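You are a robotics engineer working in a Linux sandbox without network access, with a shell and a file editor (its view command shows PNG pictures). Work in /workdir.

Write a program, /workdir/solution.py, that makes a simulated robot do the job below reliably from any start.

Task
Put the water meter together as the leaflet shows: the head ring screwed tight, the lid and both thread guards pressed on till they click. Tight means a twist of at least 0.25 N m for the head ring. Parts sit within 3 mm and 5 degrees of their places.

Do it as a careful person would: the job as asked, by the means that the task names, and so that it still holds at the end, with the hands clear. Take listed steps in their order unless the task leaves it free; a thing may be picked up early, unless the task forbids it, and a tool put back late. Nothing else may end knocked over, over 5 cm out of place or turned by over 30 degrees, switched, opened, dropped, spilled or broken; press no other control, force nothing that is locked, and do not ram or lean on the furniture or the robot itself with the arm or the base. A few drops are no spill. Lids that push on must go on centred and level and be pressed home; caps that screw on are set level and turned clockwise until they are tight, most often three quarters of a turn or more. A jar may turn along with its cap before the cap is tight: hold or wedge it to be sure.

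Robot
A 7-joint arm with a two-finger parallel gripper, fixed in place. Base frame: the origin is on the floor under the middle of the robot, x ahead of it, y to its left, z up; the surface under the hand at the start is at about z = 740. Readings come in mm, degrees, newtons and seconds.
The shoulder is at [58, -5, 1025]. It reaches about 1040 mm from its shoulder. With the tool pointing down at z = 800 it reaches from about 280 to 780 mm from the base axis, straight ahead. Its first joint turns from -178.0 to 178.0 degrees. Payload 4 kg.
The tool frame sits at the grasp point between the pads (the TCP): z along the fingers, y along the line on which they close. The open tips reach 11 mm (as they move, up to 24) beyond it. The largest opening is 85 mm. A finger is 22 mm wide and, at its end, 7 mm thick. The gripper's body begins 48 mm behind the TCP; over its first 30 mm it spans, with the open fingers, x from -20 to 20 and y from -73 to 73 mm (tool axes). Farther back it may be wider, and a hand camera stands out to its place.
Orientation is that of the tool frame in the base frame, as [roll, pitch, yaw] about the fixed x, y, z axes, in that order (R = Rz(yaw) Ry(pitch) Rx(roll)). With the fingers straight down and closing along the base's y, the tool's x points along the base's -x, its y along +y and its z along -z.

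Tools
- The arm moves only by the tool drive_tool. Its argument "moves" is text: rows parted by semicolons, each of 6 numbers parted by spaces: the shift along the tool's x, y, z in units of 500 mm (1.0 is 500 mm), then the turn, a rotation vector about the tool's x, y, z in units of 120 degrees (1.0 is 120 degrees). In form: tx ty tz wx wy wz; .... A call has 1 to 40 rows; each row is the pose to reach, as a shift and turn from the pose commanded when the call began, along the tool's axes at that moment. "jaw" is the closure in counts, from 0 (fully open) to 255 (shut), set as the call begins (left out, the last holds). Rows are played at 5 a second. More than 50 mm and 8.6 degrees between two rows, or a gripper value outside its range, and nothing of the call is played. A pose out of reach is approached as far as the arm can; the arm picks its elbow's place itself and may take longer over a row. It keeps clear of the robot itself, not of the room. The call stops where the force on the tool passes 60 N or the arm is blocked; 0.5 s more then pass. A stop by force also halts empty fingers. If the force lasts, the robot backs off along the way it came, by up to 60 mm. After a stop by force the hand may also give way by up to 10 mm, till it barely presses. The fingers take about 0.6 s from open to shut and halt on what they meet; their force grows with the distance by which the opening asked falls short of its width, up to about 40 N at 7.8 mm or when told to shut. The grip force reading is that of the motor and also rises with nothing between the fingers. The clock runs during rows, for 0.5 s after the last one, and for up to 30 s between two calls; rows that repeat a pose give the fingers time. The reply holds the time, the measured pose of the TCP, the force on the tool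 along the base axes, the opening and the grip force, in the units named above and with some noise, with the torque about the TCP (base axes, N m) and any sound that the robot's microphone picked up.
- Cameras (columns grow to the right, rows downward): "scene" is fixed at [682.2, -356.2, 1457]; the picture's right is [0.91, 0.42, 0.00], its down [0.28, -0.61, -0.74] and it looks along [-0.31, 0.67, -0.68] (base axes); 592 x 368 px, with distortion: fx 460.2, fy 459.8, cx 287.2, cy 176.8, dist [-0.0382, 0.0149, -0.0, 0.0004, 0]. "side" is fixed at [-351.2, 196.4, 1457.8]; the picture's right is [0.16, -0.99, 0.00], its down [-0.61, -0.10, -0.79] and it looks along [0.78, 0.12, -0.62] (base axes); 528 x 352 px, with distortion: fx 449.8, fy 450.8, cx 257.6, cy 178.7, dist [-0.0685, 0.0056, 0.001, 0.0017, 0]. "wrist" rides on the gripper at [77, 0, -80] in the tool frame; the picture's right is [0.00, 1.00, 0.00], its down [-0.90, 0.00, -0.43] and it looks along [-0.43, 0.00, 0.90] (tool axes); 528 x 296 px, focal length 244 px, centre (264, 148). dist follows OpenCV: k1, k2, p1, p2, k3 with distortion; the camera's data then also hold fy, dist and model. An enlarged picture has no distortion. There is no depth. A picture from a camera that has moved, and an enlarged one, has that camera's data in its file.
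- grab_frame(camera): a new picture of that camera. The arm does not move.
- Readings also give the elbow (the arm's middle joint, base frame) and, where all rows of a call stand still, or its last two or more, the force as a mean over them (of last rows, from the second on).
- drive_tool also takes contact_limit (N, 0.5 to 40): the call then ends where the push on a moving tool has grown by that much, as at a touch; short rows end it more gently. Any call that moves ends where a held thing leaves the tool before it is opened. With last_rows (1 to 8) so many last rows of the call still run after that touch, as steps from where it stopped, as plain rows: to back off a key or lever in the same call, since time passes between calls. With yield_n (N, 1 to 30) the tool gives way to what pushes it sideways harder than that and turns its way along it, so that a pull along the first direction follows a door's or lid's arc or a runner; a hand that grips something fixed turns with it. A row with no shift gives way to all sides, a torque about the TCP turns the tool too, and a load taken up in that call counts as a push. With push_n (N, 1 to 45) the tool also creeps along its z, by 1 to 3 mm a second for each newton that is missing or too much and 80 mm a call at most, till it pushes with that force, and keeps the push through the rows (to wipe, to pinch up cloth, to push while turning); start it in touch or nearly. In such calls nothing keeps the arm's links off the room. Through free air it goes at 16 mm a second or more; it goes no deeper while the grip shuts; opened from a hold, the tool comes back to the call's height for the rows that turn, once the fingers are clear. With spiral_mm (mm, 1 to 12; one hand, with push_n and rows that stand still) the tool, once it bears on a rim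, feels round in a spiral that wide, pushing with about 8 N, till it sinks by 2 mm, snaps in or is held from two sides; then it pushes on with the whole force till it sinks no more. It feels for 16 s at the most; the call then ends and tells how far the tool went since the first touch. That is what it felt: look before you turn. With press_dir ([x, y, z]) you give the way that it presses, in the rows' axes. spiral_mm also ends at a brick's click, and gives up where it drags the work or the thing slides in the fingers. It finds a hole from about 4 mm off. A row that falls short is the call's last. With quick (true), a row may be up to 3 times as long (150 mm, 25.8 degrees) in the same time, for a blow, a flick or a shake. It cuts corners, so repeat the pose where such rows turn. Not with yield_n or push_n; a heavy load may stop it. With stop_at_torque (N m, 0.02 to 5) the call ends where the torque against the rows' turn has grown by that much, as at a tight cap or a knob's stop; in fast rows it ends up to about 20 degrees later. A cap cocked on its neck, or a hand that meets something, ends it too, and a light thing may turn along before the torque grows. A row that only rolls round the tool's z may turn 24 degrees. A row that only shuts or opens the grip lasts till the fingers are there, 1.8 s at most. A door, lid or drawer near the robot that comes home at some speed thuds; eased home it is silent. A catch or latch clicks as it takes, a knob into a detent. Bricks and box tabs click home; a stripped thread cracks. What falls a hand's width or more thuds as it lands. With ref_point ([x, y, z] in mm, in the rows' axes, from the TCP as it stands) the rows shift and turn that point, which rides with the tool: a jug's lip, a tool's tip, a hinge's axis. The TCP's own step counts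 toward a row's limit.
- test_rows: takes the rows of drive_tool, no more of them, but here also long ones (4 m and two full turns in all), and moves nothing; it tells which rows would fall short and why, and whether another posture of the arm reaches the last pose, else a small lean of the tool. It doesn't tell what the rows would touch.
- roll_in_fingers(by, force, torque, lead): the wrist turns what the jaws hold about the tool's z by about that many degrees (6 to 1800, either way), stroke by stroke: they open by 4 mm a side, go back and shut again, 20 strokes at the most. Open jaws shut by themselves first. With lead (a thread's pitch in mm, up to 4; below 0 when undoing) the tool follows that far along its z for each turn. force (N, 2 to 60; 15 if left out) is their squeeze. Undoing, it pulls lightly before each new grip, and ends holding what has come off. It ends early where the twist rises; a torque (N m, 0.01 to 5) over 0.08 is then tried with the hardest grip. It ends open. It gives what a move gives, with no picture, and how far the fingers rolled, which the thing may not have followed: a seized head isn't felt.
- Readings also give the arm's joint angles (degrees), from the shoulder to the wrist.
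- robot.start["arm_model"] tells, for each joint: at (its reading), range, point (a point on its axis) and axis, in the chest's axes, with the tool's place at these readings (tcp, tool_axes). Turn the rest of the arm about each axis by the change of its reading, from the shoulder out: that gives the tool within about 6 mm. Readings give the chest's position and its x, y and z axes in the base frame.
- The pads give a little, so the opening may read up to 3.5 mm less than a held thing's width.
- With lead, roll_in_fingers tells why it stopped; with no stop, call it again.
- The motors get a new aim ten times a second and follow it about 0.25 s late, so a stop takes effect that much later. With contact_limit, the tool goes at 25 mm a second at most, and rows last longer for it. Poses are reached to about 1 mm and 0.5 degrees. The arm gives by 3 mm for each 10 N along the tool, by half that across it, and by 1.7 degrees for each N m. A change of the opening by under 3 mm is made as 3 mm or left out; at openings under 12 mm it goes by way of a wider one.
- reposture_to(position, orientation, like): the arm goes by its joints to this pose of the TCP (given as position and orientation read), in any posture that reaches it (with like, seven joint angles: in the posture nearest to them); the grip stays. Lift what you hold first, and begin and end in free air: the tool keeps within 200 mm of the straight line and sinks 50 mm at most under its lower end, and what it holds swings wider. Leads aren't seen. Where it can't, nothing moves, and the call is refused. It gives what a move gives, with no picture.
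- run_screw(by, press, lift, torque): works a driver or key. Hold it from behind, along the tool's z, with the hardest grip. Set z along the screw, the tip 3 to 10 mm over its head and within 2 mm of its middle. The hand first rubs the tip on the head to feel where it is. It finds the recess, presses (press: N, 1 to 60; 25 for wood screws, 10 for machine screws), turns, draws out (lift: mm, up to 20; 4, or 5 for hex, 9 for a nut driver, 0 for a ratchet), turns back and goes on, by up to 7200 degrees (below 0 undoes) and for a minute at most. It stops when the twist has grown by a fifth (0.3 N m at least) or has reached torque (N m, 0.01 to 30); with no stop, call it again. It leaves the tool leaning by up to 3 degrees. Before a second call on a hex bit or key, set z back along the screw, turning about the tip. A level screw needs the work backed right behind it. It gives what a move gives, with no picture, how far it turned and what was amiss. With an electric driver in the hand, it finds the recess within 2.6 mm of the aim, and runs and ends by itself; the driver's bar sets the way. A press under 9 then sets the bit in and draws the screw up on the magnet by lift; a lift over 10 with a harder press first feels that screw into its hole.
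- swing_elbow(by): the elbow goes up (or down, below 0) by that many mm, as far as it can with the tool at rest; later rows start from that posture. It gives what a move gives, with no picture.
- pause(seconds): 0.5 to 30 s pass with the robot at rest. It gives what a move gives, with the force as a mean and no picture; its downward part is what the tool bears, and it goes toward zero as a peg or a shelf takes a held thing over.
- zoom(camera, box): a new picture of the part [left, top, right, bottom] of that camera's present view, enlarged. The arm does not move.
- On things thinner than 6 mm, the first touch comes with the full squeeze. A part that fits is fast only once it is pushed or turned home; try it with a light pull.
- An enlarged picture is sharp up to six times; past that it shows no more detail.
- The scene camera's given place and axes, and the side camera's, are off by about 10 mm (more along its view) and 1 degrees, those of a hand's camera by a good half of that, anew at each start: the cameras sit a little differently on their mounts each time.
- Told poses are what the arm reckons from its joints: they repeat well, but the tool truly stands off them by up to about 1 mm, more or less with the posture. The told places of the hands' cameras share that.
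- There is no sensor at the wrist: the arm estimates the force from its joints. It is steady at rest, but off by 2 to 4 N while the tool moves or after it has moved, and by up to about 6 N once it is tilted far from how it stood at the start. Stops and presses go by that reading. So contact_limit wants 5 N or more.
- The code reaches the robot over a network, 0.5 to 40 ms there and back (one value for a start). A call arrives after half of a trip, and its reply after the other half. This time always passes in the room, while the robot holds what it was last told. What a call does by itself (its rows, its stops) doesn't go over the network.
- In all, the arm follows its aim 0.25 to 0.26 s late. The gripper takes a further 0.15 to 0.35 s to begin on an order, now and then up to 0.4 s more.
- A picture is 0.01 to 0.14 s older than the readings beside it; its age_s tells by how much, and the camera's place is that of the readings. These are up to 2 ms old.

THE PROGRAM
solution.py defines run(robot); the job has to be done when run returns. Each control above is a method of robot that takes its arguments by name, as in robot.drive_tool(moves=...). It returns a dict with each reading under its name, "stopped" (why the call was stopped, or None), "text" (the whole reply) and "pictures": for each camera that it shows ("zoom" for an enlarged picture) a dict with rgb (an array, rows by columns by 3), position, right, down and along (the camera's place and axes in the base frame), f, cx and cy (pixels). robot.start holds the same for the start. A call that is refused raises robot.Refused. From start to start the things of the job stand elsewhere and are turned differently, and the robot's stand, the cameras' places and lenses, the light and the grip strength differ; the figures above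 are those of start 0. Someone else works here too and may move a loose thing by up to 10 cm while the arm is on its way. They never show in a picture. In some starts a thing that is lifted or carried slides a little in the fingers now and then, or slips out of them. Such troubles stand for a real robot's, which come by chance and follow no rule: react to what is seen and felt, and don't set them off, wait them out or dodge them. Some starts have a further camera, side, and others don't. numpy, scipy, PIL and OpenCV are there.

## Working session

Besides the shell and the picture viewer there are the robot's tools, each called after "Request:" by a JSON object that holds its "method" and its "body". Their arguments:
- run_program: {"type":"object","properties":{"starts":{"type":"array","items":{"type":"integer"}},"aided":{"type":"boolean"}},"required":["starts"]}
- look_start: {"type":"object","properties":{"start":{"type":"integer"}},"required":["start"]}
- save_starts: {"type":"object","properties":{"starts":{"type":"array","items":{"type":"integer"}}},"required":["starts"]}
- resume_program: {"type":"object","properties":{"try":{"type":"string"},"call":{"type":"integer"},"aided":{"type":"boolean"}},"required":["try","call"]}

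Start 0 reads:
time_s: 0.0
position: [434.0, 151.7, 1062.1]
orientation: [180.0, -0.2, -180.0]
contact_force: [0.0, 0.0, 0.0]
moment: [0.0, 0.0, 0.0]
opening: 85.2
grasp_force: 0.0
joint angles: [-20.0, 23.4, -61.6, 86.9, 20.5, 82.1, 137.5]
elbow: [209.0, -64.1, 1413.0]
chest position: [-0.1, -0.0, 1024.9]
chest axes: [[1.0, 0.0002, 0.0], [-0.0002, 1.0, 0.0], [0.0, 0.0, 1.0]]
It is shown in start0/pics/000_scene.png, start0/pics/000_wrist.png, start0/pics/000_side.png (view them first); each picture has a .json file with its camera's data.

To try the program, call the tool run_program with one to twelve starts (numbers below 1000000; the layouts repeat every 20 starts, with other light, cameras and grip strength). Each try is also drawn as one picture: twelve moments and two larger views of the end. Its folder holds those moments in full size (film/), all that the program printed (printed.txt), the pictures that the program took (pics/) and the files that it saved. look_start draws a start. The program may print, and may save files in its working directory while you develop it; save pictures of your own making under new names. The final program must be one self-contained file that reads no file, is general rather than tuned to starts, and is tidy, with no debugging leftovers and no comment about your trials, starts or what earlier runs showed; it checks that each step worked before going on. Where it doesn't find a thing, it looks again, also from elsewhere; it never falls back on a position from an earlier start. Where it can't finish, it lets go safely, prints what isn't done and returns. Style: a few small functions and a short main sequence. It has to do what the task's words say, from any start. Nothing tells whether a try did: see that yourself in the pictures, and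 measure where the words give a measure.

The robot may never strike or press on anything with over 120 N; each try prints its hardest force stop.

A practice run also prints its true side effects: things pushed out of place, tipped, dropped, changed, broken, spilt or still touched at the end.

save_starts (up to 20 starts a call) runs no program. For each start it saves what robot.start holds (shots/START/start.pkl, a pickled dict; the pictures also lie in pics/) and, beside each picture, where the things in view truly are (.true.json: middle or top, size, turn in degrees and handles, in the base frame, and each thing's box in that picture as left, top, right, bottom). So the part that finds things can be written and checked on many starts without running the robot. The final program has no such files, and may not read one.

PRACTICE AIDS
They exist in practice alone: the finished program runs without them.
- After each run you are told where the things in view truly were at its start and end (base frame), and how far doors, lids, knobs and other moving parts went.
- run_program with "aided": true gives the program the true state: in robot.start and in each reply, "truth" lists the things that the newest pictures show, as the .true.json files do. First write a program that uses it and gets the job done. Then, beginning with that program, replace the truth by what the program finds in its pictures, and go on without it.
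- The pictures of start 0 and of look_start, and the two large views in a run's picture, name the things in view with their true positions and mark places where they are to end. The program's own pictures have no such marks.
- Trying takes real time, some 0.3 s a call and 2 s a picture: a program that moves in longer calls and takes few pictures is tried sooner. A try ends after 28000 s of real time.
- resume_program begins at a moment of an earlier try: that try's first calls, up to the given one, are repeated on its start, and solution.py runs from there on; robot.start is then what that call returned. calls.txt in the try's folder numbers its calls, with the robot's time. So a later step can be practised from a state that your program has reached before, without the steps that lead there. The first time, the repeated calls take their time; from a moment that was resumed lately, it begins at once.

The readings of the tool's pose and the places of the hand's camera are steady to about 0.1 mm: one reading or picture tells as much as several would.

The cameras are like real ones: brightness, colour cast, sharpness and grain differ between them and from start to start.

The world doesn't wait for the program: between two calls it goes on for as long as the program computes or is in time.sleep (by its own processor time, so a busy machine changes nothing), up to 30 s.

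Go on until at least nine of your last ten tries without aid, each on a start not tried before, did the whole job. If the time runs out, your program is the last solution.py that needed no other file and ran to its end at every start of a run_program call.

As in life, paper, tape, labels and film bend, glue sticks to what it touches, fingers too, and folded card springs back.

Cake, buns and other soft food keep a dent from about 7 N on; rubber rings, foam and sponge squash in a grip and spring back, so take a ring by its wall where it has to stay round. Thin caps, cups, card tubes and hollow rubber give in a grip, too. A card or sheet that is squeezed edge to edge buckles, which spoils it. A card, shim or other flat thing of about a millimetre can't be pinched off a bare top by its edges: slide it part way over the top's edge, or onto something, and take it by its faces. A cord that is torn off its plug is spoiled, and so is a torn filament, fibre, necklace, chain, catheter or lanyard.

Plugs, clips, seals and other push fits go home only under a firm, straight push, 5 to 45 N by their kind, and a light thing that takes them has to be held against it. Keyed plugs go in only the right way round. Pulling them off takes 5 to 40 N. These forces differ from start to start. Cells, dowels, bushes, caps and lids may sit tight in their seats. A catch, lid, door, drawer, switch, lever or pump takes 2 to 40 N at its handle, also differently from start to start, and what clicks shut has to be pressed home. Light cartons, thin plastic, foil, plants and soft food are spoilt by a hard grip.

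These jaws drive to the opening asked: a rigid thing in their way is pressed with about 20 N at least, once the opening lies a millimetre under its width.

```bash
cd /workdir; ls -laR . | head -50; cat start0/pics/*.json
```

```text
.:
total 16
drwxr-xr-x  4 agent agent 4096 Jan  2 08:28 .
drwxr-xr-x 22 root  root  4096 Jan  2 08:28 ..
drwxr-xr-x  2 agent agent 4096 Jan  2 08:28 pics
drwxr-xr-x  3 agent agent 4096 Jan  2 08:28 start0

./pics:
total 8
drwxr-xr-x 2 agent agent 4096 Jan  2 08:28 .
drwxr-xr-x 4 agent agent 4096 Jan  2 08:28 ..

./start0:
total 12
drwxr-xr-x 3 agent agent 4096 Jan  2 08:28 .
drwxr-xr-x 4 agent agent 4096 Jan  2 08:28 ..
drwxr-xr-x 2 agent agent 4096 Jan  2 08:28 pics

./start0/pics:
total 812
drwxr-xr-x 2 agent agent   4096 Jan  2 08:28 .
drwxr-xr-x 3 agent agent   4096 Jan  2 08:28 ..
-rw-r--r-- 1 agent agent    268 Jan  1  1970 000_scene.json
-rw-r--r-- 1 agent agent 319805 Jan  1  1970 000_scene.png
-rw-r--r-- 1 agent agent    274 Jan  1  1970 000_side.json
-rw-r--r-- 1 agent agent 277714 Jan  1  1970 000_side.png
-rw-r--r-- 1 agent agent    195 Jan  1  1970 000_wrist.json
-rw-r--r-- 1 agent agent 208050 Jan  1  1970 000_wrist.png
{"position": [682.2, -356.2, 1457.0], "right": [0.9092, 0.4164, 0.0], "down": [0.2815, -0.6146, -0.7369], "along": [-0.3069, 0.67, -0.676], "f": 460.2, "cx": 287.2, "cy": 176.8, "fy": 459.8, "dist": [-0.0382, 0.0149, -0.0, 0.0004, 0], "model": "radial", "age_s": 0.04}{"position": [-351.2, 196.4, 1457.8], "right": [0.1586, -0.9873, 0.0], "down": [-0.6114, -0.0982, -0.7852], "along": [0.7753, 0.1245, -0.6193], "f": 449.8, "cx": 257.6, "cy": 178.7, "fy": 450.8, "dist": [-0.0685, 0.0056, 0.001, 0.0017, 0], "model": "radial", "age_s": 0.037}{"position": [356.7, 151.7, 1142.8], "right": [0.0029, 1.0, -0.0001], "down":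 [0.9038, -0.0025, 0.4279], "along": [0.4279, -0.0014, -0.9038], "f": 244.0, "cx": 264.0, "cy": 148.0, "age_s": 0.043}
```

View /workdir/start0/pics/000_scene.png

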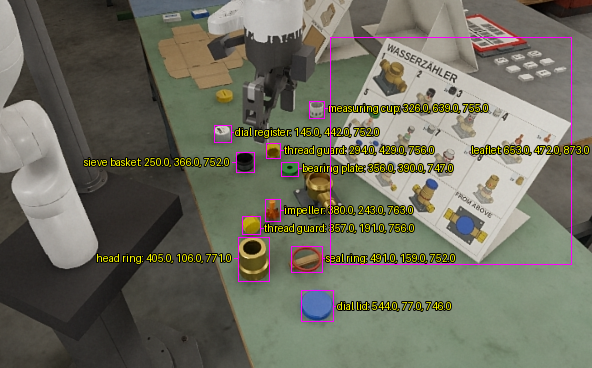

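View /workdir/start0/pics/000_wrist.png

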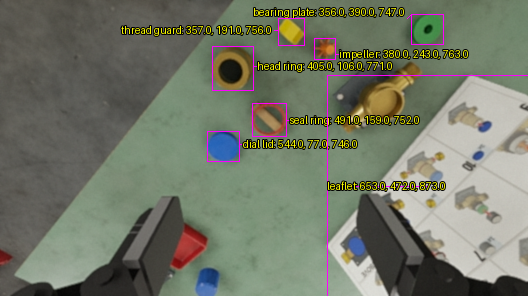

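View /workdir/start0/pics/000_side.png

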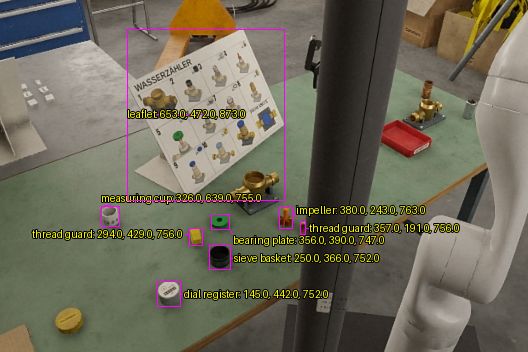

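Request:
{"method": "save_starts", "body": {"starts": [0,1,2,3,4,5,6,7,8,9,10,11,12,13,14,15,16,17,18,19]}}

```text
shots/0: start.pkl, pics/000_scene.true.json, pics/000_wrist.true.json, pics/000_side.true.json
shots/1: start.pkl, pics/000_scene.true.json, pics/000_wrist.true.json, pics/000_side.true.json
shots/2: start.pkl, pics/000_scene.true.json, pics/000_wrist.true.json, pics/000_side.true.json
shots/3: start.pkl, pics/000_scene.true.json, pics/000_wrist.true.json, pics/000_side.true.json
shots/4: start.pkl, pics/000_scene.true.json, pics/000_wrist.true.json, pics/000_side.true.json
shots/5: start.pkl, pics/000_scene.true.json, pics/000_wrist.true.json, pics/000_side.true.json
shots/6: start.pkl, pics/000_scene.true.json, pics/000_wrist.true.json, pics/000_side.true.json
shots/7: start.pkl, pics/000_scene.true.json, pics/000_wrist.true.json, pics/000_side.true.json
shots/8: start.pkl, pics/000_scene.true.json, pics/000_wrist.true.json, pics/000_side.true.json
shots/9: start.pkl, pics/000_scene.true.json, pics/000_wrist.true.json, pics/000_side.true.json
shots/10: start.pkl, pics/000_scene.true.json, pics/000_wrist.true.json, pics/000_side.true.json
shots/11: start.pkl, pics/000_scene.true.json, pics/000_wrist.true.json, pics/000_side.true.json
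shots/12: start.pkl, pics/000_scene.true.json, pics/000_wrist.true.json, pics/000_side.true.json
shots/13: start.pkl, pics/000_scene.true.json, pics/000_wrist.true.json, pics/000_side.true.json
shots/14: start.pkl, pics/000_scene.true.json, pics/000_wrist.true.json, pics/000_side.true.json
shots/15: start.pkl, pics/000_scene.true.json, pics/000_wrist.true.json, pics/000_side.true.json
shots/16: start.pkl, pics/000_scene.true.json, pics/000_wrist.true.json, pics/000_side.true.json
shots/17: start.pkl, pics/000_scene.true.json, pics/000_wrist.true.json, pics/000_side.true.json
shots/18: start.pkl, pics/000_scene.true.json, pics/000_wrist.true.json, pics/000_side.true.json
shots/19: start.pkl, pics/000_scene.true.json, pics/000_wrist.true.json, pics/000_side.true.json
```

```bash
cd /workdir; ls -R shots | head -40; cat shots/0/pics/*scene.true.json; nproc; free -g; python3 -c "import cv2, scipy, numpy, sys; print(cv2.__version__, scipy.__version__, numpy.__version__, sys.version)"; pip list 2>/dev/null
```

```text
shots:
0
1
10
11
12
13
14
15
16
17
18
19
2
3
4
5
6
7
8
9

shots/0:
pics
start.pkl

shots/0/pics:
000_scene.json
000_scene.png
000_scene.true.json
000_side.json
000_side.png
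000_side.true.json
000_wrist.json
000_wrist.png
000_wrist.true.json

shots/1:
pics
start.pkl
{"time_s": 0.0, "things": [{"name": "sieve basket", "centre": [250.0, 366.0, 752.0], "size": [42.0, 42.0, 25.0], "yaw": 73.0, "tilt": 0, "foot_top_z": [740.0, 765.0], "box": [236, 152, 254, 172]}, {"name": "measuring cup", "centre": [326.0, 639.0, 755.0], "size": [36.0, 36.0, 31.0], "yaw": -177.0, "tilt": 0, "foot_top_z": [740.0, 771.0], "box": [309, 101, 324, 118]}, {"name": "impeller", "centre": [380.0, 243.0, 763.0], "size": [29.0, 28.0, 47.0], "yaw": 166.0, "tilt": 0, "foot_top_z": [740.0, 787.0], "box": [265, 199, 280, 221]}, {"name": "bearing plate", "centre": [356.0, 390.0, 747.0], "size": [40.0, 40.0, 14.0], "yaw": 27.0, "tilt": 0, "foot_top_z": [740.0, 754.0], "box": [281, 162, 298, 176]}, {"name": "dial register", "centre": [145.0, 442.0, 752.0], "size": [41.0, 41.0, 24.0], "yaw": 141.0, "tilt": 0, "foot_top_z": [740.0, 764.0], "box": [214, 125, 231, 142]}, {"name": "seal ring", "centre": [491.0, 159.0, 752.0], "size": [57.0, 57.0, 5.0], "yaw": -45.0, "tilt": 0, "foot_top_z": [750.0, 755.0], "box": [291, 246, 322, 272]}, {"name": "head ring", "centre": [405.0, 106.0, 771.0], "size": [57.0, 57.0, 63.0], "yaw": 14.0, "tilt": 0, "foot_top_z": [740.0, 803.0], "box": [238, 237, 269, 281]}, {"name": "dial lid", "centre": [544.0, 77.0, 746.0], "size": [56.0, 56.0, 12.0], "yaw": 64.0, "tilt": 0, "foot_top_z": [740.0, 752.0], "box": [301, 290, 333, 321]}, {"name": "thread guard", "centre": [294.0, 429.0, 756.0], "size": [33.0, 33.0, 19.0], "yaw": -127.0, "tilt": 90, "foot_top_z": [740.0, 773.0], "box": [266, 143, 280, 158]}, {"name": "thread guard", "centre": [357.0, 191.0, 756.0], "size": [33.0, 33.0, 19.0], "yaw": -102.0, "tilt": 90, "foot_top_z": [740.0, 773.0], "box": [242,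 216, 260, 234]}, {"name": "leaflet", "centre": [653.0, 472.0, 873.0], "size": [420.0, 193.0, 265.0], "yaw": -27.0, "tilt": 0, "foot_top_z": [740.0, 1005.0], "box": [330, 37, 571, 264]}]}2
               total        used        free      shared  buff/cache   available
Mem:               3           0           3           0           0           3
Swap:              0           0           0
4.12.0 1.16.1 2.3.5 3.13.15 (main, Aug  5 2026, 12:25:43) [GCC 15.3.0]
```

```bash
cd /workdir; python3 -c "
import pickle, json
s=pickle.load(open('shots/0/start.pkl','rb'))
for k,v in s.items():
    if k=='pictures':
        for c,p in v.items(): print(c,{a:(b if a!='rgb' else b.shape) for a,b in p.items()})
    else: print(k,v)
for i in range(20):
    s=pickle.load(open(f'shots/{i}/start.pkl','rb'))
    print(i, s['position'], s['orientation'], s['chest position'] if 'chest position' in s else s.get('chest_position'), {c:(p['rgb'].shape, p['f'], p['position']) for c,p in s['pictures'].items()})
    T={}
    for c in s['pictures']:
        for t in json.load(open(f'shots/{i}/pics/000_{c}.true.json'))['things']:
            T[(t['name'],tuple(t.get('centre',t.get('top'))))]=t
    for t in T.values(): print('    ',{k:v for k,v in t.items() if k!='box'})
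" | head -c 29000
```

```text
stopped None
text time_s: 0.0
position: [434.0, 151.7, 1062.1]
orientation: [180.0, -0.2, -180.0]
contact_force: [0.0, 0.0, 0.0]
moment: [0.0, 0.0, 0.0]
opening: 85.2
grasp_force: 0.0
joint angles: [-20.0, 23.4, -61.6, 86.9, 20.5, 82.1, 137.5]
elbow: [209.0, -64.1, 1413.0]
chest position: [-0.1, -0.0, 1024.9]
chest axes: [[1.0, 0.0002, 0.0], [-0.0002, 1.0, 0.0], [0.0, 0.0, 1.0]]
time_s 0.0
position [434.0, 151.7, 1062.1]
orientation [180.0, -0.2, -180.0]
contact_force [0.0, 0.0, 0.0]
moment [0.0, 0.0, 0.0]
opening 85.2
grasp_force 0.0
joint angles [-20.0, 23.4, -61.6, 86.9, 20.5, 82.1, 137.5]
elbow [209.0, -64.1, 1413.0]
chest position [-0.1, -0.0, 1024.9]
chest axes [[1.0, 0.0002, 0.0], [-0.0002, 1.0, 0.0], [0.0, 0.0, 1.0]]
scene {'position': array([ 682.2, -356.2, 1457. ]), 'right': array([0.9092, 0.4164, 0.    ]), 'down': array([ 0.2815, -0.6146, -0.7369]), 'along': array([-0.3069,  0.67  , -0.676 ]), 'f': 460.2, 'cx': 287.2, 'cy': 176.8, 'fy': 459.8, 'dist': array([-0.0382,  0.0149, -0.    ,  0.0004,  0.    ]), 'model': 'radial', 'age_s': 0.04, 'rgb': (368, 592, 3)}
wrist {'position': array([ 356.7,  151.7, 1142.8]), 'right': array([ 2.9e-03,  1.0e+00, -1.0e-04]), 'down': array([ 0.9038, -0.0025,  0.4279]), 'along': array([ 0.4279, -0.0014, -0.9038]), 'f': 244.0, 'cx': 264.0, 'cy': 148.0, 'age_s': 0.043, 'rgb': (296, 528, 3)}
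side {'position': array([-351.2,  196.4, 1457.8]), 'right': array([ 0.1586, -0.9873,  0.    ]), 'down': array([-0.6114, -0.0982, -0.7852]), 'along': array([ 0.7753,  0.1245, -0.6193]), 'f': 449.8, 'cx': 257.6, 'cy': 178.7, 'fy': 450.8, 'dist': array([-0.0685,  0.0056,  0.001 ,  0.0017,  0.    ]), 'model': 'radial', 'age_s': 0.037, 'rgb': (352, 528, 3)}
arm_model {'at': [-20.04, 23.41, -61.59, 86.94, 20.53, 82.05, 137.53], 'range': [[-175.0, 175.0], [-126.0, 126.0], [-175.0, 175.0], [2.0, 145.0], [-175.0, 175.0], [-117.0, 117.0], [-175.0, 175.0]], 'point': [[60.0, 0.0, -128.4], [58.2, -5.1, 0.0], [134.5, -39.7, 193.1], [209.2, -63.7, 388.4], [357.7, 80.3, 361.5], [434.9, 151.2, 346.6], [434.4, 151.4, 179.2]], 'axis': [[0.0, 0.0, 1.0], [0.3426, 0.9395, 0.0], [-0.3732, 0.1361, -0.9177], [-0.5953, 0.7236, 0.3494], [-0.7305, -0.6685, 0.1398], [-0.6749, 0.7379, 0.0023], [0.0027, -0.0007, 1.0]], 'slides': [False, False, False, False, False, False, False], 'tcp': [434.0, 151.5, 37.1], 'tool_axes': [[-1.0, 0.0005, 0.0027], [0.0005, 1.0, 0.0007], [-0.0027, 0.0007, -1.0]]}
0 [434.0, 151.7, 1062.1] [180.0, -0.2, -180.0] [-0.1, -0.0, 1024.9] {'scene': ((368, 592, 3), 460.2, array([ 682.2, -356.2, 1457. ])), 'wrist': ((296, 528, 3), 244.0, array([ 356.7,  151.7, 1142.8])), 'side': ((352, 528, 3), 449.8, array([-351.2,  196.4, 1457.8]))}
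     {'name': 'sieve basket', 'centre': [250.0, 366.0, 752.0], 'size': [42.0, 42.0, 25.0], 'yaw': 73.0, 'tilt': 0, 'foot_top_z': [740.0, 765.0]}
     {'name': 'measuring cup', 'centre': [326.0, 639.0, 755.0], 'size': [36.0, 36.0, 31.0], 'yaw': -177.0, 'tilt': 0, 'foot_top_z': [740.0, 771.0]}
     {'name': 'impeller', 'centre': [380.0, 243.0, 763.0], 'size': [29.0, 28.0, 47.0], 'yaw': 166.0, 'tilt': 0, 'foot_top_z': [740.0, 787.0]}
     {'name': 'bearing plate', 'centre': [356.0, 390.0, 747.0], 'size': [40.0, 40.0, 14.0], 'yaw': 27.0, 'tilt': 0, 'foot_top_z': [740.0, 754.0]}
     {'name': 'dial register', 'centre': [145.0, 442.0, 752.0], 'size': [41.0, 41.0, 24.0], 'yaw': 141.0, 'tilt': 0, 'foot_top_z': [740.0, 764.0]}
     {'name': 'seal ring', 'centre': [491.0, 159.0, 752.0], 'size': [57.0, 57.0, 5.0], 'yaw': -45.0, 'tilt': 0, 'foot_top_z': [750.0, 755.0]}
     {'name': 'head ring', 'centre': [405.0, 106.0, 771.0], 'size': [57.0, 57.0, 63.0], 'yaw': 14.0, 'tilt': 0, 'foot_top_z': [740.0, 803.0]}
     {'name': 'dial lid', 'centre': [544.0, 77.0, 746.0], 'size': [56.0, 56.0, 12.0], 'yaw': 64.0, 'tilt': 0, 'foot_top_z': [740.0, 752.0]}
     {'name': 'thread guard', 'centre': [294.0, 429.0, 756.0], 'size': [33.0, 33.0, 19.0], 'yaw': -127.0, 'tilt': 90, 'foot_top_z': [740.0, 773.0]}
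     {'name': 'thread guard', 'centre': [357.0, 191.0, 756.0], 'size': [33.0, 33.0, 19.0], 'yaw': -102.0, 'tilt': 90, 'foot_top_z': [740.0, 773.0]}
     {'name': 'leaflet', 'centre': [653.0, 472.0, 873.0], 'size': [420.0, 193.0, 265.0], 'yaw': -27.0, 'tilt': 0, 'foot_top_z': [740.0, 1005.0]}
1 [401.0, 212.4, 1088.9] [179.9, -0.1, 180.0] [0.2, -0.1, 1024.9] {'scene': ((368, 592, 3), 434.8, array([-138.8,  500.5, 1472.2])), 'wrist': ((296, 528, 3), 244.0, array([ 323.9,  212.3, 1169.5])), 'side': ((352, 528, 3), 449.8, array([ 590. , -322. , 1472.5]))}
     {'name': 'sieve basket', 'centre': [542.0, 186.0, 752.0], 'size': [42.0, 42.0, 25.0], 'yaw': 145.0, 'tilt': 0, 'foot_top_z': [740.0, 765.0]}
     {'name': 'measuring cup', 'centre': [653.0, 506.0, 755.0], 'size': [36.0, 36.0, 31.0], 'yaw': -168.0, 'tilt': 0, 'foot_top_z': [740.0, 771.0]}
     {'name': 'impeller', 'centre': [396.0, 413.0, 763.0], 'size': [29.0, 28.0, 47.0], 'yaw': 51.0, 'tilt': 0, 'foot_top_z': [740.0, 787.0]}
     {'name': 'bearing plate', 'centre': [535.0, 642.0, 747.0], 'size': [40.0, 40.0, 14.0], 'yaw': 161.0, 'tilt': 0, 'foot_top_z': [740.0, 754.0]}
     {'name': 'dial register', 'centre': [297.0, 565.0, 752.0], 'size': [41.0, 41.0, 24.0], 'yaw': 131.0, 'tilt': 0, 'foot_top_z': [740.0, 764.0]}
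     {'name': 'seal ring', 'centre': [633.0, 230.0, 752.0], 'size': [57.0, 57.0, 5.0], 'yaw': -45.0, 'tilt': 0, 'foot_top_z': [750.0, 755.0]}
     {'name': 'head ring', 'centre': [720.0, 313.0, 771.0], 'size': [57.0, 57.0, 63.0], 'yaw': -16.0, 'tilt': 0, 'foot_top_z': [740.0, 803.0]}
     {'name': 'dial lid', 'centre': [813.0, 207.0, 746.0], 'size': [56.0, 56.0, 12.0], 'yaw': -152.0, 'tilt': 0, 'foot_top_z': [740.0, 752.0]}
     {'name': 'thread guard', 'centre': [423.0, 483.0, 756.0], 'size': [33.0, 33.0, 19.0], 'yaw': -72.0, 'tilt': 90, 'foot_top_z': [740.0, 773.0]}
     {'name': 'thread guard', 'centre': [512.0, 277.0, 756.0], 'size': [33.0, 33.0, 19.0], 'yaw': -132.0, 'tilt': 90, 'foot_top_z': [740.0, 773.0]}
2 [413.2, 232.5, 1114.1] [-180.0, 0.0, 179.9] [0.1, -0.1, 1024.7] {'scene': ((368, 592, 3), 409.8, array([  89. , -324.4, 1466.1])), 'wrist': ((296, 528, 3), 244.0, array([ 336. ,  232.7, 1194.6])), 'side': ((352, 528, 3), 449.8, array([ 103.2,  872.4, 1702.6]))}
     {'name': 'sieve basket', 'centre': [511.0, 333.0, 752.0], 'size': [42.0, 42.0, 25.0], 'yaw': -75.0, 'tilt': 0, 'foot_top_z': [740.0, 765.0]}
     {'name': 'measuring cup', 'centre': [341.0, 244.0, 755.0], 'size': [36.0, 36.0, 31.0], 'yaw': -157.0, 'tilt': 0, 'foot_top_z': [740.0, 771.0]}
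     {'name': 'impeller', 'centre': [525.0, 214.0, 763.0], 'size': [29.0, 28.0, 47.0], 'yaw': 178.0, 'tilt': 0, 'foot_top_z': [740.0, 787.0]}
     {'name': 'bearing plate', 'centre': [442.0, 333.0, 747.0], 'size': [40.0, 40.0, 14.0], 'yaw': -64.0, 'tilt': 0, 'foot_top_z': [740.0, 754.0]}
     {'name': 'dial register', 'centre': [563.0, -101.0, 752.0], 'size': [41.0, 41.0, 24.0], 'yaw': -58.0, 'tilt': 0, 'foot_top_z': [740.0, 764.0]}
     {'name': 'seal ring', 'centre': [410.0, -85.0, 752.0], 'size': [57.0, 57.0, 5.0], 'yaw': -90.0, 'tilt': 0, 'foot_top_z': [750.0, 755.0]}
     {'name': 'head ring', 'centre': [633.0, -16.0, 771.0], 'size': [57.0, 57.0, 63.0], 'yaw': 159.0, 'tilt': 0, 'foot_top_z': [740.0, 803.0]}
     {'name': 'dial lid', 'centre': [289.0, -49.0, 746.0], 'size': [56.0, 56.0, 12.0], 'yaw': 127.0, 'tilt': 0, 'foot_top_z': [740.0, 752.0]}
     {'name': 'thread guard', 'centre': [441.0, -11.0, 756.0], 'size': [33.0, 33.0, 19.0], 'yaw': -125.0, 'tilt': 90, 'foot_top_z': [740.0, 773.0]}
     {'name': 'thread guard', 'centre': [381.0, 83.0, 756.0], 'size': [33.0, 33.0, 19.0], 'yaw': -147.0, 'tilt': 90, 'foot_top_z': [740.0, 773.0]}
3 [191.8, 323.2, 1096.2] [-180.0, 0.0, -179.9] [-0.0, -0.0, 1024.8] {'scene': ((368, 592, 3), 490.6, array([ 524.3, -521.1, 1435.1])), 'wrist': ((296, 528, 3), 244.0, array([ 114.4,  323. , 1176.8])), 'side': ((352, 528, 3), 449.8, array([-295.3,  415.5, 1353.8]))}
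     {'name': 'sieve basket', 'centre': [473.0, 576.0, 752.0], 'size': [42.0, 42.0, 25.0], 'yaw': -42.0, 'tilt': 0, 'foot_top_z': [740.0, 765.0]}
     {'name': 'measuring cup', 'centre': [282.0, 346.0, 755.0], 'size': [36.0, 36.0, 31.0], 'yaw': -150.0, 'tilt': 0, 'foot_top_z': [740.0, 771.0]}
     {'name': 'impeller', 'centre': [340.0, 219.0, 763.0], 'size': [29.0, 28.0, 47.0], 'yaw': -178.0, 'tilt': 0, 'foot_top_z': [740.0, 787.0]}
     {'name': 'bearing plate', 'centre': [388.0, 396.0, 747.0], 'size': [40.0, 40.0, 14.0], 'yaw': 54.0, 'tilt': 0, 'foot_top_z': [740.0, 754.0]}
     {'name': 'dial register', 'centre': [392.0, 518.0, 752.0], 'size': [41.0, 41.0, 24.0], 'yaw': 8.0, 'tilt': 0, 'foot_top_z': [740.0, 764.0]}
     {'name': 'seal ring', 'centre': [527.0, 195.0, 752.0], 'size': [57.0, 57.0, 5.0], 'yaw': -45.0, 'tilt': 0, 'foot_top_z': [750.0, 755.0]}
     {'name': 'head ring', 'centre': [619.0, 257.0, 771.0], 'size': [57.0, 57.0, 63.0], 'yaw': 176.0, 'tilt': 0, 'foot_top_z': [740.0, 803.0]}
     {'name': 'dial lid', 'centre': [746.0, 138.0, 746.0], 'size': [56.0, 56.0, 12.0], 'yaw': 175.0, 'tilt': 0, 'foot_top_z': [740.0, 752.0]}
     {'name': 'thread guard', 'centre': [385.0, 292.0, 756.0], 'size': [33.0, 33.0, 19.0], 'yaw': -94.0, 'tilt': 90, 'foot_top_z': [740.0, 773.0]}
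     {'name': 'thread guard', 'centre': [544.0, 287.0, 756.0], 'size': [33.0, 33.0, 19.0], 'yaw': -126.0, 'tilt': 90, 'foot_top_z': [740.0, 773.0]}
4 [192.0, 417.3, 1020.1] [-179.9, 0.0, -179.9] [0.0, -0.1, 1024.7] {'scene': ((368, 592, 3), 490.6, array([ 454. , -593.7, 1751.6])), 'wrist': ((296, 528, 3), 244.0, array([ 114.6,  417.3, 1100.9])), 'side': ((352, 528, 3), 389.9, array([ 633.8,  750.5, 1553.6]))}
     {'name': 'sieve basket', 'centre': [318.0, 531.0, 752.0], 'size': [42.0, 42.0, 25.0], 'yaw': -51.0, 'tilt': 0, 'foot_top_z': [740.0, 765.0]}
     {'name': 'measuring cup', 'centre': [576.0, 289.0, 755.0], 'size': [36.0, 36.0, 31.0], 'yaw': 48.0, 'tilt': 0, 'foot_top_z': [740.0, 771.0]}
     {'name': 'impeller', 'centre': [536.0, 508.0, 763.0], 'size': [29.0, 28.0, 47.0], 'yaw': 9.0, 'tilt': 0, 'foot_top_z': [740.0, 787.0]}
     {'name': 'bearing plate', 'centre': [382.0, 473.0, 747.0], 'size': [40.0, 40.0, 14.0], 'yaw': 83.0, 'tilt': 0, 'foot_top_z': [740.0, 754.0]}
     {'name': 'dial register', 'centre': [261.0, 302.0, 752.0], 'size': [41.0, 41.0, 24.0], 'yaw': 19.0, 'tilt': 0, 'foot_top_z': [740.0, 764.0]}
     {'name': 'seal ring', 'centre': [527.0, 195.0, 752.0], 'size': [57.0, 57.0, 5.0], 'yaw': -45.0, 'tilt': 0, 'foot_top_z': [750.0, 755.0]}
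     {'name': 'head ring', 'centre': [451.0, 536.0, 771.0], 'size': [57.0, 57.0, 63.0], 'yaw': -24.0, 'tilt': 0, 'foot_top_z': [740.0, 803.0]}
     {'name': 'dial lid', 'centre': [761.0, 180.0, 746.0], 'size': [56.0, 56.0, 12.0], 'yaw': -9.0, 'tilt': 0, 'foot_top_z': [740.0, 752.0]}
     {'name': 'thread guard', 'centre': [337.0, 289.0, 756.0], 'size': [33.0, 33.0, 19.0], 'yaw': -105.0, 'tilt': 90, 'foot_top_z': [740.0, 773.0]}
     {'name': 'thread guard', 'centre': [444.0, 167.0, 756.0], 'size': [33.0, 33.0, 19.0], 'yaw': -86.0, 'tilt': 90, 'foot_top_z': [740.0, 773.0]}
     {'name': 'seal tin', 'centre': [92.0, 643.0, 748.0], 'size': [47.0, 47.0, 16.0], 'yaw': -45.0, 'tilt': 0, 'foot_top_z': [740.0, 756.0]}
     {'name': 'brown mailer right inner wall', 'centre': [16.0, 713.0, 741.0], 'handles': [[33.0, 696.0, 741.0]], 'moves': 'turns', 'axis': [-0.71, -0.71, 0.0], 'pivot': [-7.0, 735.0, 741.0], 'now': 0.0, 'shut_open': [90.0, 0.0]}
5 [442.1, 119.9, 1023.8] [179.9, -0.1, 179.9] [0.1, -0.0, 1024.7] {'scene': ((368, 592, 3), 490.6, array([-167.4,  648.9, 1600.1])), 'wrist': ((296, 528, 3), 244.0, array([ 364.6,  120. , 1104.4])), 'side': ((352, 528, 3), 389.8, array([ 307.6, -795.1, 1400.7]))}
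     {'name': 'sieve basket', 'centre': [422.0, -79.0, 752.0], 'size': [42.0, 42.0, 25.0], 'yaw': -92.0, 'tilt': 0, 'foot_top_z': [740.0, 765.0]}
     {'name': 'measuring cup', 'centre': [404.0, 43.0, 755.0], 'size': [36.0, 36.0, 31.0], 'yaw': -139.0, 'tilt': 0, 'foot_top_z': [740.0, 771.0]}
     {'name': 'impeller', 'centre': [353.0, 143.0, 763.0], 'size': [29.0, 28.0, 47.0], 'yaw': -79.0, 'tilt': 0, 'foot_top_z': [740.0, 787.0]}
     {'name': 'bearing plate', 'centre': [317.0, -91.0, 747.0], 'size': [40.0, 40.0, 14.0], 'yaw': 141.0, 'tilt': 0, 'foot_top_z': [740.0, 754.0]}
     {'name': 'dial register', 'centre': [549.0, -237.0, 752.0], 'size': [41.0, 41.0, 24.0], 'yaw': -105.0, 'tilt': 0, 'foot_top_z': [740.0, 764.0]}
     {'name': 'seal ring', 'centre': [410.0, -234.0, 752.0], 'size': [57.0, 57.0, 5.0], 'yaw': -90.0, 'tilt': 0, 'foot_top_z': [750.0, 755.0]}
     {'name': 'head ring', 'centre': [515.0, 24.0, 771.0], 'size': [57.0, 57.0, 63.0], 'yaw': -35.0, 'tilt': 0, 'foot_top_z': [740.0, 803.0]}
     {'name': 'dial lid', 'centre': [388.0, -373.0, 746.0], 'size': [56.0, 56.0, 12.0], 'yaw': -150.0, 'tilt': 0, 'foot_top_z': [740.0, 752.0]}
     {'name': 'thread guard', 'centre': [336.0, -21.0, 756.0], 'size': [33.0, 33.0, 19.0], 'yaw': -162.0, 'tilt': 90, 'foot_top_z': [740.0, 773.0]}
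     {'name': 'thread guard', 'centre': [460.0, -172.0, 756.0], 'size': [33.0, 33.0, 19.0], 'yaw': -139.0, 'tilt': 90, 'foot_top_z': [740.0, 773.0]}
     {'name': 'seal tin', 'centre': [420.0, 390.0, 748.0], 'size': [47.0, 47.0, 16.0], 'yaw': -90.0, 'tilt': 0, 'foot_top_z': [740.0, 756.0]}
6 [403.6, 162.4, 1041.6] [-180.0, 0.0, 180.0] [-0.1, 0.0, 1024.9] {'scene': ((368, 592, 3), 490.6, array([-138.6,  751.3, 1473.4])), 'wrist': ((296, 528, 3), 244.0, array([ 326.3,  162.5, 1122.3])), 'side': ((352, 528, 3), 449.8, array([ 769.1, -122.2, 1344.1]))}
     {'name': 'sieve basket', 'centre': [272.0, 452.0, 752.0], 'size': [42.0, 42.0, 25.0], 'yaw': 142.0, 'tilt': 0, 'foot_top_z': [740.0, 765.0]}
     {'name': 'measuring cup', 'centre': [396.0, 416.0, 755.0], 'size': [36.0, 36.0, 31.0], 'yaw': 177.0, 'tilt': 0, 'foot_top_z': [740.0, 771.0]}
     {'name': 'impeller', 'centre': [351.0, 713.0, 763.0], 'size': [29.0, 28.0, 47.0], 'yaw': 151.0, 'tilt': 0, 'foot_top_z': [740.0, 787.0]}
     {'name': 'bearing plate', 'centre': [486.0, 596.0, 747.0], 'size': [40.0, 40.0, 14.0], 'yaw': 103.0, 'tilt': 0, 'foot_top_z': [740.0, 754.0]}
     {'name': 'dial register', 'centre': [369.0, 590.0, 752.0], 'size': [41.0, 41.0, 24.0], 'yaw': 53.0, 'tilt': 0, 'foot_top_z': [740.0, 764.0]}
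     {'name': 'seal ring', 'centre': [527.0, 336.0, 752.0], 'size': [57.0, 57.0, 5.0], 'yaw': -45.0, 'tilt': 0, 'foot_top_z': [750.0, 755.0]}
     {'name': 'head ring', 'centre': [638.0, 445.0, 771.0], 'size': [57.0, 57.0, 63.0], 'yaw': -64.0, 'tilt': 0, 'foot_top_z': [740.0, 803.0]}
     {'name': 'dial lid', 'centre': [586.0, 537.0, 746.0], 'size': [56.0, 56.0, 12.0], 'yaw': -156.0, 'tilt': 0, 'foot_top_z': [740.0, 752.0]}
     {'name': 'thread guard', 'centre': [354.0, 453.0, 756.0], 'size': [33.0, 33.0, 19.0], 'yaw': -119.0, 'tilt': 90, 'foot_top_z': [740.0, 773.0]}
     {'name': 'thread guard', 'centre': [448.0, 366.0, 756.0], 'size': [33.0, 33.0, 19.0], 'yaw': -115.0, 'tilt': 90, 'foot_top_z': [740.0, 773.0]}
7 [259.7, 357.1, 1020.2] [180.0, 0.0, -180.0] [0.1, -0.0, 1024.7] {'scene': ((368, 592, 3), 490.6, array([ 794.4, -307.8, 1374.9])), 'wrist': ((296, 528, 3), 244.0, array([ 182.1,  357.6, 1100.7])), 'side': ((352, 528, 3), 449.8, array([-674.1,  463. , 1722.2]))}
     {'name': 'sieve basket', 'centre': [498.0, 380.0, 752.0], 'size': [42.0, 42.0, 25.0], 'yaw': 115.0, 'tilt': 0, 'foot_top_z': [740.0, 765.0]}
     {'name': 'measuring cup', 'centre': [342.0, 749.0, 755.0], 'size': [36.0, 36.0, 31.0], 'yaw': -62.0, 'tilt': 0, 'foot_top_z': [740.0, 771.0]}
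     {'name': 'impeller', 'centre': [303.0, 421.0, 763.0], 'size': [29.0, 28.0, 47.0], 'yaw': 12.0, 'tilt': 0, 'foot_top_z': [740.0, 787.0]}
     {'name': 'bearing plate', 'centre': [223.0, 562.0, 747.0], 'size': [40.0, 40.0, 14.0], 'yaw': 15.0, 'tilt': 0, 'foot_top_z': [740.0, 754.0]}
     {'name': 'dial register', 'centre': [368.0, 602.0, 752.0], 'size': [41.0, 41.0, 24.0], 'yaw': -133.0, 'tilt': 0, 'foot_top_z': [740.0, 764.0]}
     {'name': 'seal ring', 'centre': [456.0, 265.0, 752.0], 'size': [57.0, 57.0, 5.0], 'yaw': -45.0, 'tilt': 0, 'foot_top_z': [750.0, 755.0]}
     {'name': 'head ring', 'centre': [277.0, 229.0, 771.0], 'size': [57.0, 57.0, 63.0], 'yaw': -31.0, 'tilt': 0, 'foot_top_z': [740.0, 803.0]}
     {'name': 'dial lid', 'centre': [611.0, 274.0, 746.0], 'size': [56.0, 56.0, 12.0], 'yaw': 168.0, 'tilt': 0, 'foot_top_z': [740.0, 752.0]}
     {'name': 'thread guard', 'centre': [248.0, 384.0, 756.0], 'size': [33.0, 33.0, 19.0], 'yaw': -137.0, 'tilt': 90, 'foot_top_z': [740.0, 773.0]}
     {'name': 'thread guard', 'centre': [417.0, 307.0, 756.0], 'size': [33.0, 33.0, 19.0], 'yaw': -97.0, 'tilt': 90, 'foot_top_z': [740.0, 773.0]}
8 [256.5, 381.3, 1044.9] [180.0, 0.0, -180.0] [-0.0, 0.0, 1024.8] {'scene': ((368, 592, 3), 443.5, array([-345.4,  682.6, 1361.5])), 'wrist': ((296, 528, 3), 244.0, array([ 178.8,  381.5, 1125.4])), 'side': ((352, 528, 3), 420.8, array([ 512.3, -252.9, 1452.1]))}
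     {'name': 'sieve basket', 'centre': [116.0, 476.0, 752.0], 'size': [42.0, 42.0, 25.0], 'yaw': -162.0, 'tilt': 0, 'foot_top_z': [740.0, 765.0]}
     {'name': 'measuring cup', 'centre': [286.0, 582.0, 755.0], 'size': [36.0, 36.0, 31.0], 'yaw': 137.0, 'tilt': 0, 'foot_top_z': [740.0, 771.0]}
     {'name': 'impeller', 'centre': [361.0, 661.0, 763.0], 'size': [29.0, 28.0, 47.0], 'yaw': 146.0, 'tilt': 0, 'foot_top_z': [740.0, 787.0]}
     {'name': 'bearing plate', 'centre': [147.0, 649.0, 747.0], 'size': [40.0, 40.0, 14.0], 'yaw': 164.0, 'tilt': 0, 'foot_top_z': [740.0, 754.0]}
     {'name': 'dial register', 'centre': [489.0, 530.0, 752.0], 'size': [41.0, 41.0, 24.0], 'yaw': -44.0, 'tilt': 0, 'foot_top_z': [740.0, 764.0]}
     {'name': 'seal ring', 'centre': [421.0, 302.0, 752.0], 'size': [57.0, 57.0, 5.0], 'yaw': -46.0, 'tilt': 0, 'foot_top_z': [750.0, 755.0]}
     {'name': 'head ring', 'centre': [474.0, 392.0, 771.0], 'size': [57.0, 57.0, 63.0], 'yaw': 124.0, 'tilt': 0, 'foot_top_z': [740.0, 803.0]}
     {'name': 'dial lid', 'centre': [622.0, 264.0, 746.0], 'size': [56.0, 56.0, 12.0], 'yaw': -55.0, 'tilt': 0, 'foot_top_z': [740.0, 752.0]}
     {'name': 'thread guard', 'centre': [285.0, 396.0, 756.0], 'size': [33.0, 33.0, 19.0], 'yaw': -119.0, 'tilt': 90, 'foot_top_z': [740.0, 773.0]}
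     {'name': 'thread guard', 'centre': [334.0, 300.0, 756.0], 'size': [33.0, 33.0, 19.0], 'yaw': -85.0, 'tilt': 90, 'foot_top_z': [740.0, 773.0]}
9 [308.8, 341.0, 1021.7] [180.0, 0.0, 180.0] [-0.1, -0.1, 1024.8] {'scene': ((368, 592, 3), 406.8, array([ 611.7, -324.9, 1365.5])), 'wrist': ((296, 528, 3), 244.0, array([ 231.2,  340.9, 1102.2])), 'side': ((352, 528, 3), 449.8, array([-514.7,  409.2, 1558.2]))}
     {'name': 'sieve basket', 'centre': [396.0, 520.0, 752.0], 'size': [42.0, 42.0, 25.0], 'yaw': -15.0, 'tilt': 0, 'foot_top_z': [740.0, 765.0]}
     {'name': 'measuring cup', 'centre': [252.0, 390.0, 755.0], 'size': [36.0, 36.0, 31.0], 'yaw': 68.0, 'tilt': 0, 'foot_top_z': [740.0, 771.0]}
     {'name': 'impeller', 'centre': [363.0, 385.0, 763.0], 'size': [29.0, 28.0, 47.0], 'yaw': 37.0, 'tilt': 0, 'foot_top_z': [740.0, 787.0]}
     {'name': 'bearing plate', 'centre': [237.0, 276.0, 747.0], 'size': [40.0, 40.0, 14.0], 'yaw': -86.0, 'tilt': 0, 'foot_top_z': [740.0, 754.0]}
     {'name': 'dial register', 'centre': [447.0, 454.0, 752.0], 'size': [41.0, 41.0, 24.0], 'yaw': 99.0, 'tilt': 0, 'foot_top_z': [740.0, 764.0]}
     {'name': 'seal ring', 'centre': [491.0, 159.0, 752.0], 'size': [57.0, 57.0, 5.0], 'yaw': -45.0, 'tilt': 0, 'foot_top_z': [750.0, 755.0]}
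     {'name': 'head ring', 'centre': [612.0, 284.0, 771.0], 'size': [57.0, 57.0, 63.0], 'yaw': -116.0, 'tilt': 0, 'foot_top_z': [740.0, 803.0]}
     {'name': 'dial lid', 'centre': [434.0, 66.0, 746.0], 'size': [56.0, 56.0, 12.0], 'yaw': -62.0, 'tilt': 0, 'foot_top_z': [740.0, 752.0]}
     {'name': 'thread guard', 'centre': [362.0, 257.0, 756.0], 'size': [33.0, 33.0, 19.0], 'yaw': -111.0, 'tilt': 90, 'foot_top_z': [740.0, 773.0]}
     {'name': 'thread guard', 'centre': [334.0, 196.0, 756.0], 'size': [33.0, 33.0, 19.0], 'yaw': -126.0, 'tilt': 90, 'foot_top_z': [740.0, 773.0]}
10 [261.0, -378.4, 1064.5] [179.9, 0.1, 179.8] [0.1, 0.0, 1024.8] {'scene': ((368, 592, 3), 469.2, array([ -85.9,  403.4, 1356.1])), 'wrist': ((296, 528, 3), 244.0, array([ 183.4, -377.9, 1144.9])), 'side': ((352, 528, 3), 449.8, array([-147.4, -670.8, 1356.3]))}
     {'name': 'sieve basket', 'centre': [599.0, -288.0, 752.0], 'size': [42.0, 42.0, 25.0], 'yaw': 146.0, 'tilt': 0, 'foot_top_z': [740.0, 765.0]}
     {'name': 'measuring cup', 'centre': [306.0, -62.0, 755.0], 'size': [36.0, 36.0, 31.0], 'yaw': -161.0, 'tilt': 0, 'foot_top_z': [740.0, 771.0]}
     {'name': 'impeller', 'centre': [393.0, 155.0, 763.0], 'size': [29.0, 28.0, 47.0], 'yaw': -38.0, 'tilt': 0, 'foot_top_z': [740.0, 787.0]}
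     {'name': 'bearing plate', 'centre': [521.0, -246.0, 747.0], 'size': [40.0, 40.0, 14.0], 'yaw': -44.0, 'tilt': 0, 'foot_top_z': [740.0, 754.0]}
     {'name': 'dial register', 'centre': [560.0, -5.0, 752.0], 'size': [41.0, 41.0, 24.0], 'yaw': 157.0, 'tilt': 0, 'foot_top_z': [740.0, 764.0]}
     {'name': 'seal ring', 'centre': [408.0, -284.0, 752.0], 'size': [57.0, 57.0, 5.0], 'yaw': -91.0, 'tilt': 0, 'foot_top_z': [750.0, 755.0]}
     {'name': 'head ring', 'centre': [623.0, -464.0, 771.0], 'size': [57.0, 57.0, 63.0], 'yaw': 52.0, 'tilt': 0, 'foot_top_z': [740.0, 803.0]}
     {'name': 'dial lid', 'centre': [483.0, -407.0, 746.0], 'size': [56.0, 56.0, 12.0], 'yaw': 131.0, 'tilt': 0, 'foot_top_z': [740.0, 752.0]}
     {'name': 'thread guard', 'centre': [447.0, 28.0, 756.0], 'size': [33.0, 33.0, 19.0], 'yaw': -136.0, 'tilt': 90, 'foot_top_z': [740.0, 773.0]}
     {'name': 'thread guard', 'centre': [328.0, -148.0, 756.0], 'size': [33.0, 33.0, 19.0], 'yaw': -136.0, 'tilt': 90, 'foot_top_z': [740.0, 773.0]}
     {'name': 'scrap tray', 'centre': [450.0, -625.0, 754.0], 'size': [100.0, 130.0, 28.0], 'yaw': -90.0, 'tilt': 0, 'foot_top_z': [740.0, 768.0]}
11 [370.8, 271.8, 1009.8] [-180.0, 0.0, 180.0] [-0.1, -0.0, 1024.8] {'scene': ((368, 592, 3), 490.6, array([-171. ,  528. , 1567.8])), 'wrist': ((296, 528, 3), 244.0, array([ 293.5,  271.8, 1090.5])), 'side': ((352, 528, 3), 449.8, array([ 556.8, -263.9, 1854.2]))}
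     {'name': 'sieve basket', 'centre': [299.0, 723.0, 752.0], 'size': [42.0, 42.0, 25.0], 'yaw': -150.0, 'tilt': 0, 'foot_top_z': [740.0, 765.0]}
     {'name': 'measuring cup', 'centre': [269.0, 566.0, 755.0], 'size': [36.0, 36.0, 31.0], 'yaw': -95.0, 'tilt': 0, 'foot_top_z': [740.0, 771.0]}
     {'name': 'impeller', 'centre': [590.0, 494.0, 763.0], 'size': [29.0, 28.0, 47.0], 'yaw': -36.0, 'tilt': 0, 'foot_top_z': [740.0, 787.0]}
     {'name': 'bearing plate', 'centre': [221.0, 513.0, 747.0], 'size': [40.0, 40.0, 14.0], 'yaw': 45.0, 'tilt': 0, 'foot_top_z': [740.0, 754.0]}
     {'name': 'dial register', 'centre': [625.0, 385.0, 752.0], 'size': [41.0, 41.0, 24.0], 'yaw': 172.0, 'tilt': 0, 'foot_top_z': [740.0, 764.0]}
     {'name': 'seal ring', 'centre': [492.0, 369.0, 752.0], 'size': [57.0, 57.0, 5.0], 'yaw': -41.0, 'tilt': 0, 'foot_top_z': [750.0, 755.0]}
     {'name': 'head ring', 'centre': [418.0, 304.0, 771.0], 'size': [57.0, 57.0, 63.0], 'yaw': -92.0, 'tilt': 0, 'foot_top_z': [740.0, 803.0]}
     {'name': 'dial lid', 'centre': [538.0, 628.0, 746.0], 'size': [56.0, 56.0, 12.0], 'yaw': -37.0, 'tilt': 0, 'foot_top_z': [740.0, 752.0]}
     {'name': 'thread guard', 'centre': [407.0, 468.0, 756.0], 'size': [33.0, 33.0, 19.0], 'yaw': -137.0, 'tilt': 90, 'foot_top_z': [740.0, 773.0]}
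     {'name': 'thread guard', 'centre': [333.0, 426.0, 756.0], 'size': [33.0, 33.0, 19.0], 'yaw': -84.0, 'tilt': 90, 'foot_top_z': [740.0, 773.0]}
12 [472.1, 269.0, 1024.4] [-180.0, 0.0, -179.9] [-0.0, 0.1, 1024.8] {'scene': ((368, 592, 3), 486.4, array([-180.4,  503.7, 1517.7])), 'wrist': ((296, 528, 3), 244.0, array([ 394.8,  268.9, 1104.8])), 'side': ((352, 528, 3), 411.3, array([ 841. , -203.4, 1426. ]))}
     {'name': 'sieve basket', 'centre': [599.0, 370.0, 752.0], 'size': [42.0, 42.0, 25.0], 'yaw': 148.0, 'tilt': 0, 'foot_top_z': [740.0, 765.0]}
     {'name': 'measuring cup', 'centre': [321.0, 723.0, 755.0], 'size': [36.0, 36.0, 31.0], 'yaw': 138.0, 'tilt': 0, 'foot_top_z': [740.0, 771.0]}
     {'name': 'impeller', 'centre': [670.0, 411.0, 763.0], 'size': [29.0, 28.0, 47.0], 'yaw': 88.0, 'tilt': 0, 'foot_top_z': [740.0, 787.0]}
     {'name': 'bearing plate', 'centre': [362.0, 611.0, 747.0], 'size': [40.0, 40.0, 14.0], 'yaw': -49.0, 'tilt': 0, 'foot_top_z': [740.0, 754.0]}
     {'name': 'dial register', 'centre': [249.0, 542.0, 752.0], 'size': [41.0, 41.0, 24.0], 'yaw': 63.0, 'tilt': 0, 'foot_top_z': [740.0, 764.0]}
     {'name': 'seal ring', 'centre': [527.0, 265.0, 752.0], 'size': [57.0, 57.0, 5.0], 'yaw': -45.0, 'tilt': 0, 'foot_top_z': [750.0, 755.0]}
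     {'name': 'head ring', 'centre': [596.0, 477.0, 771.0], 'size': [57.0, 57.0, 63.0], 'yaw': -40.0, 'tilt': 0, 'foot_top_z': [740.0, 803.0]}
     {'name': 'dial lid', 'centre': [809.0, 314.0, 746.0], 'size': [56.0, 56.0, 12.0], 'yaw': -75.0, 'tilt': 0, 'foot_top_z': [740.0, 752.0]}
     {'name': 'thread guard', 'centre': [340.0, 427.0, 756.0], 'size': [33.0, 33.0, 19.0], 'yaw': -127.0, 'tilt': 90, 'foot_top_z': [740.0, 773.0]}
     {'name': 'thread guard', 'centre': [393.0, 402.0, 756.0], 'size': [33.0, 33.0, 19.0], 'yaw': -92.0, 'tilt': 90, 'foot_top_z': [740.0, 773.0]}
13 [337.6, 283.0, 1022.2] [180.0, 0.0, 180.0] [0.1, -0.1, 1024.9] {'scene': ((368, 592, 3), 490.6, array([-287.5,  373.2, 1476.6])), 'wrist': ((296, 528, 3), 244.0, array([ 260.1,  282.8, 1102.7])), 'side': ((352, 528, 3), 422.2, array([ 467.2, -199.9, 1589.6]))}
     {'name': 'sieve basket', 'centre': [559.0, 358.0, 752.0], 'size': [42.0, 42.0, 25.0], 'yaw': -107.0, 'tilt': 0, 'foot_top_z': [740.0, 765.0]}
     {'name': 'measuring cup', 'centre': [440.0, 496.0, 755.0], 'size': [36.0, 36.0, 31.0], 'yaw': -137.0, 'tilt': 0, 'foot_top_z': [740.0, 771.0]}
     {'name': 'impeller', 'centre': [411.0, 121.0, 763.0], 'size': [29.0, 28.0, 47.0], 'yaw': -56.0, 'tilt': 0, 'foot_top_z': [740.0, 787.0]}
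     {'name': 'bearing plate', 'centre': [246.0, 351.0, 747.0], 'size': [40.0, 40.0, 14.0], 'yaw': -45.0, 'tilt': 0, 'foot_top_z': [740.0, 754.0]}
     {'name': 'dial register', 'centre': [191.0, 424.0, 752.0], 'size': [41.0, 41.0, 24.0], 'yaw': -143.0, 'tilt': 0, 'foot_top_z': [740.0, 764.0]}
     {'name': 'seal ring', 'centre': [456.0, 195.0, 752.0], 'size': [57.0, 57.0, 5.0], 'yaw': -45.0, 'tilt': 0, 'foot_top_z': [750.0, 755.0]}
     {'name': 'head ring', 'centre': [542.0, 242.0, 771.0], 'size': [57.0, 57.0, 63.0], 'yaw': -159.0, 'tilt': 0, 'foot_top_z': [740.0, 803.0]}
     {'name': 'dial lid', 'centre': [501.0, 456.0, 746.0], 'size': [56.0, 56.0, 12.0], 'yaw': -55.0, 'tilt': 0, 'foot_top_z': [740.0, 752.0]}
     {'name': 'thread guard', 'centre': [247.0, 277.0, 756.0], 'size': [33.0, 33.0, 19.0], 'yaw': -71.0, 'tilt': 90, 'foot_top_z': [740.0, 773.0]}
     {'name': 'thread guard', 'centre': [310.0, 258.0, 756.0], 'size': [33.0, 33.0, 19.0], 'yaw': -93.0, 'tilt': 90, 'foot_top_z': [740.0, 773.0]}
14 [25.2, 438.6, 1092.5] [179.9, 0.0, 180.0] [0.0, -0.0, 1024.7] {'scene': ((368, 592, 3), 466.4, array([ 552.3, -188.4, 1596.3])), 'wrist': ((296, 528, 3), 244.0, array([ -52.5,  438.7, 1172.9])), 'side': ((352, 528, 3), 449.8, array([ 745.2, -642.1, 2161.5]))}
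     {'name': 'sieve basket', 'centre': [356.0, 228.0, 752.0], 'size': [42.0, 42.0, 25.0], 'yaw': -131.0, 'tilt': 0, 'foot_top_z': [740.0, 765.0]}
     {'name': 'measuring cup', 'centre': [489.0, 267.0, 755.0], 'size': [36.0, 36.0, 31.0], 'yaw': -133.0, 'tilt': 0, 'foot_top_z': [740.0, 771.0]}
     {'name': 'impeller', 'centre': [435.0, 150.0, 763.0], 'size': [29.0, 28.0, 47.0], 'yaw': -51.0, 'tilt': 0, 'foot_top_z': [740.0, 787.0]}
     {'name': 'bearing plate', 'centre': [571.0, 464.0, 747.0], 'size': [40.0, 40.0, 14.0], 'yaw': 60.0, 'tilt': 0, 'foot_top_z': [740.0, 754.0]}
     {'name': 'dial register', 'centre': [230.0, 563.0, 752.0], 'size': [41.0, 41.0, 24.0], 'yaw': 48.0, 'tilt': 0, 'foot_top_z': [740.0, 764.0]}
     {'name': 'seal ring', 'centre': [526.0, 197.0, 752.0], 'size': [57.0, 57.0, 5.0], 'yaw': -49.0, 'tilt': 0, 'foot_top_z': [750.0, 755.0]}
     {'name': 'head ring', 'centre': [357.0, 410.0, 771.0], 'size': [57.0, 57.0, 63.0], 'yaw': 64.0, 'tilt': 0, 'foot_top_z': [740.0, 803.0]}
     {'name': 'dial lid', 'centre': [603.0, 280.0, 746.0], 'size': [56.0, 56.0, 12.0], 'yaw': -162.0, 'tilt': 0, 'foot_top_z': [740.0, 752.0]}
     {'name': 'thread guard', 'centre': [320.0, 335.0, 756.0], 'size': [33.0, 33.0, 19.0], 'yaw': -98.0, 'tilt': 90, 'foot_top_z': [740.0, 773.0]}
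     {'name': 'thread guard', 'centre': [400.0, 263.0, 756.0], 'size': [33.0, 33.0, 19.0], 'yaw': -110.0, 'tilt': 90, 'foot_top_z': [740.0, 773.0]}
     {'name': 'seal tin', 'Exception ignored on flushing sys.stdout:
BrokenPipeError: [Errno 32] Broken pipe
```

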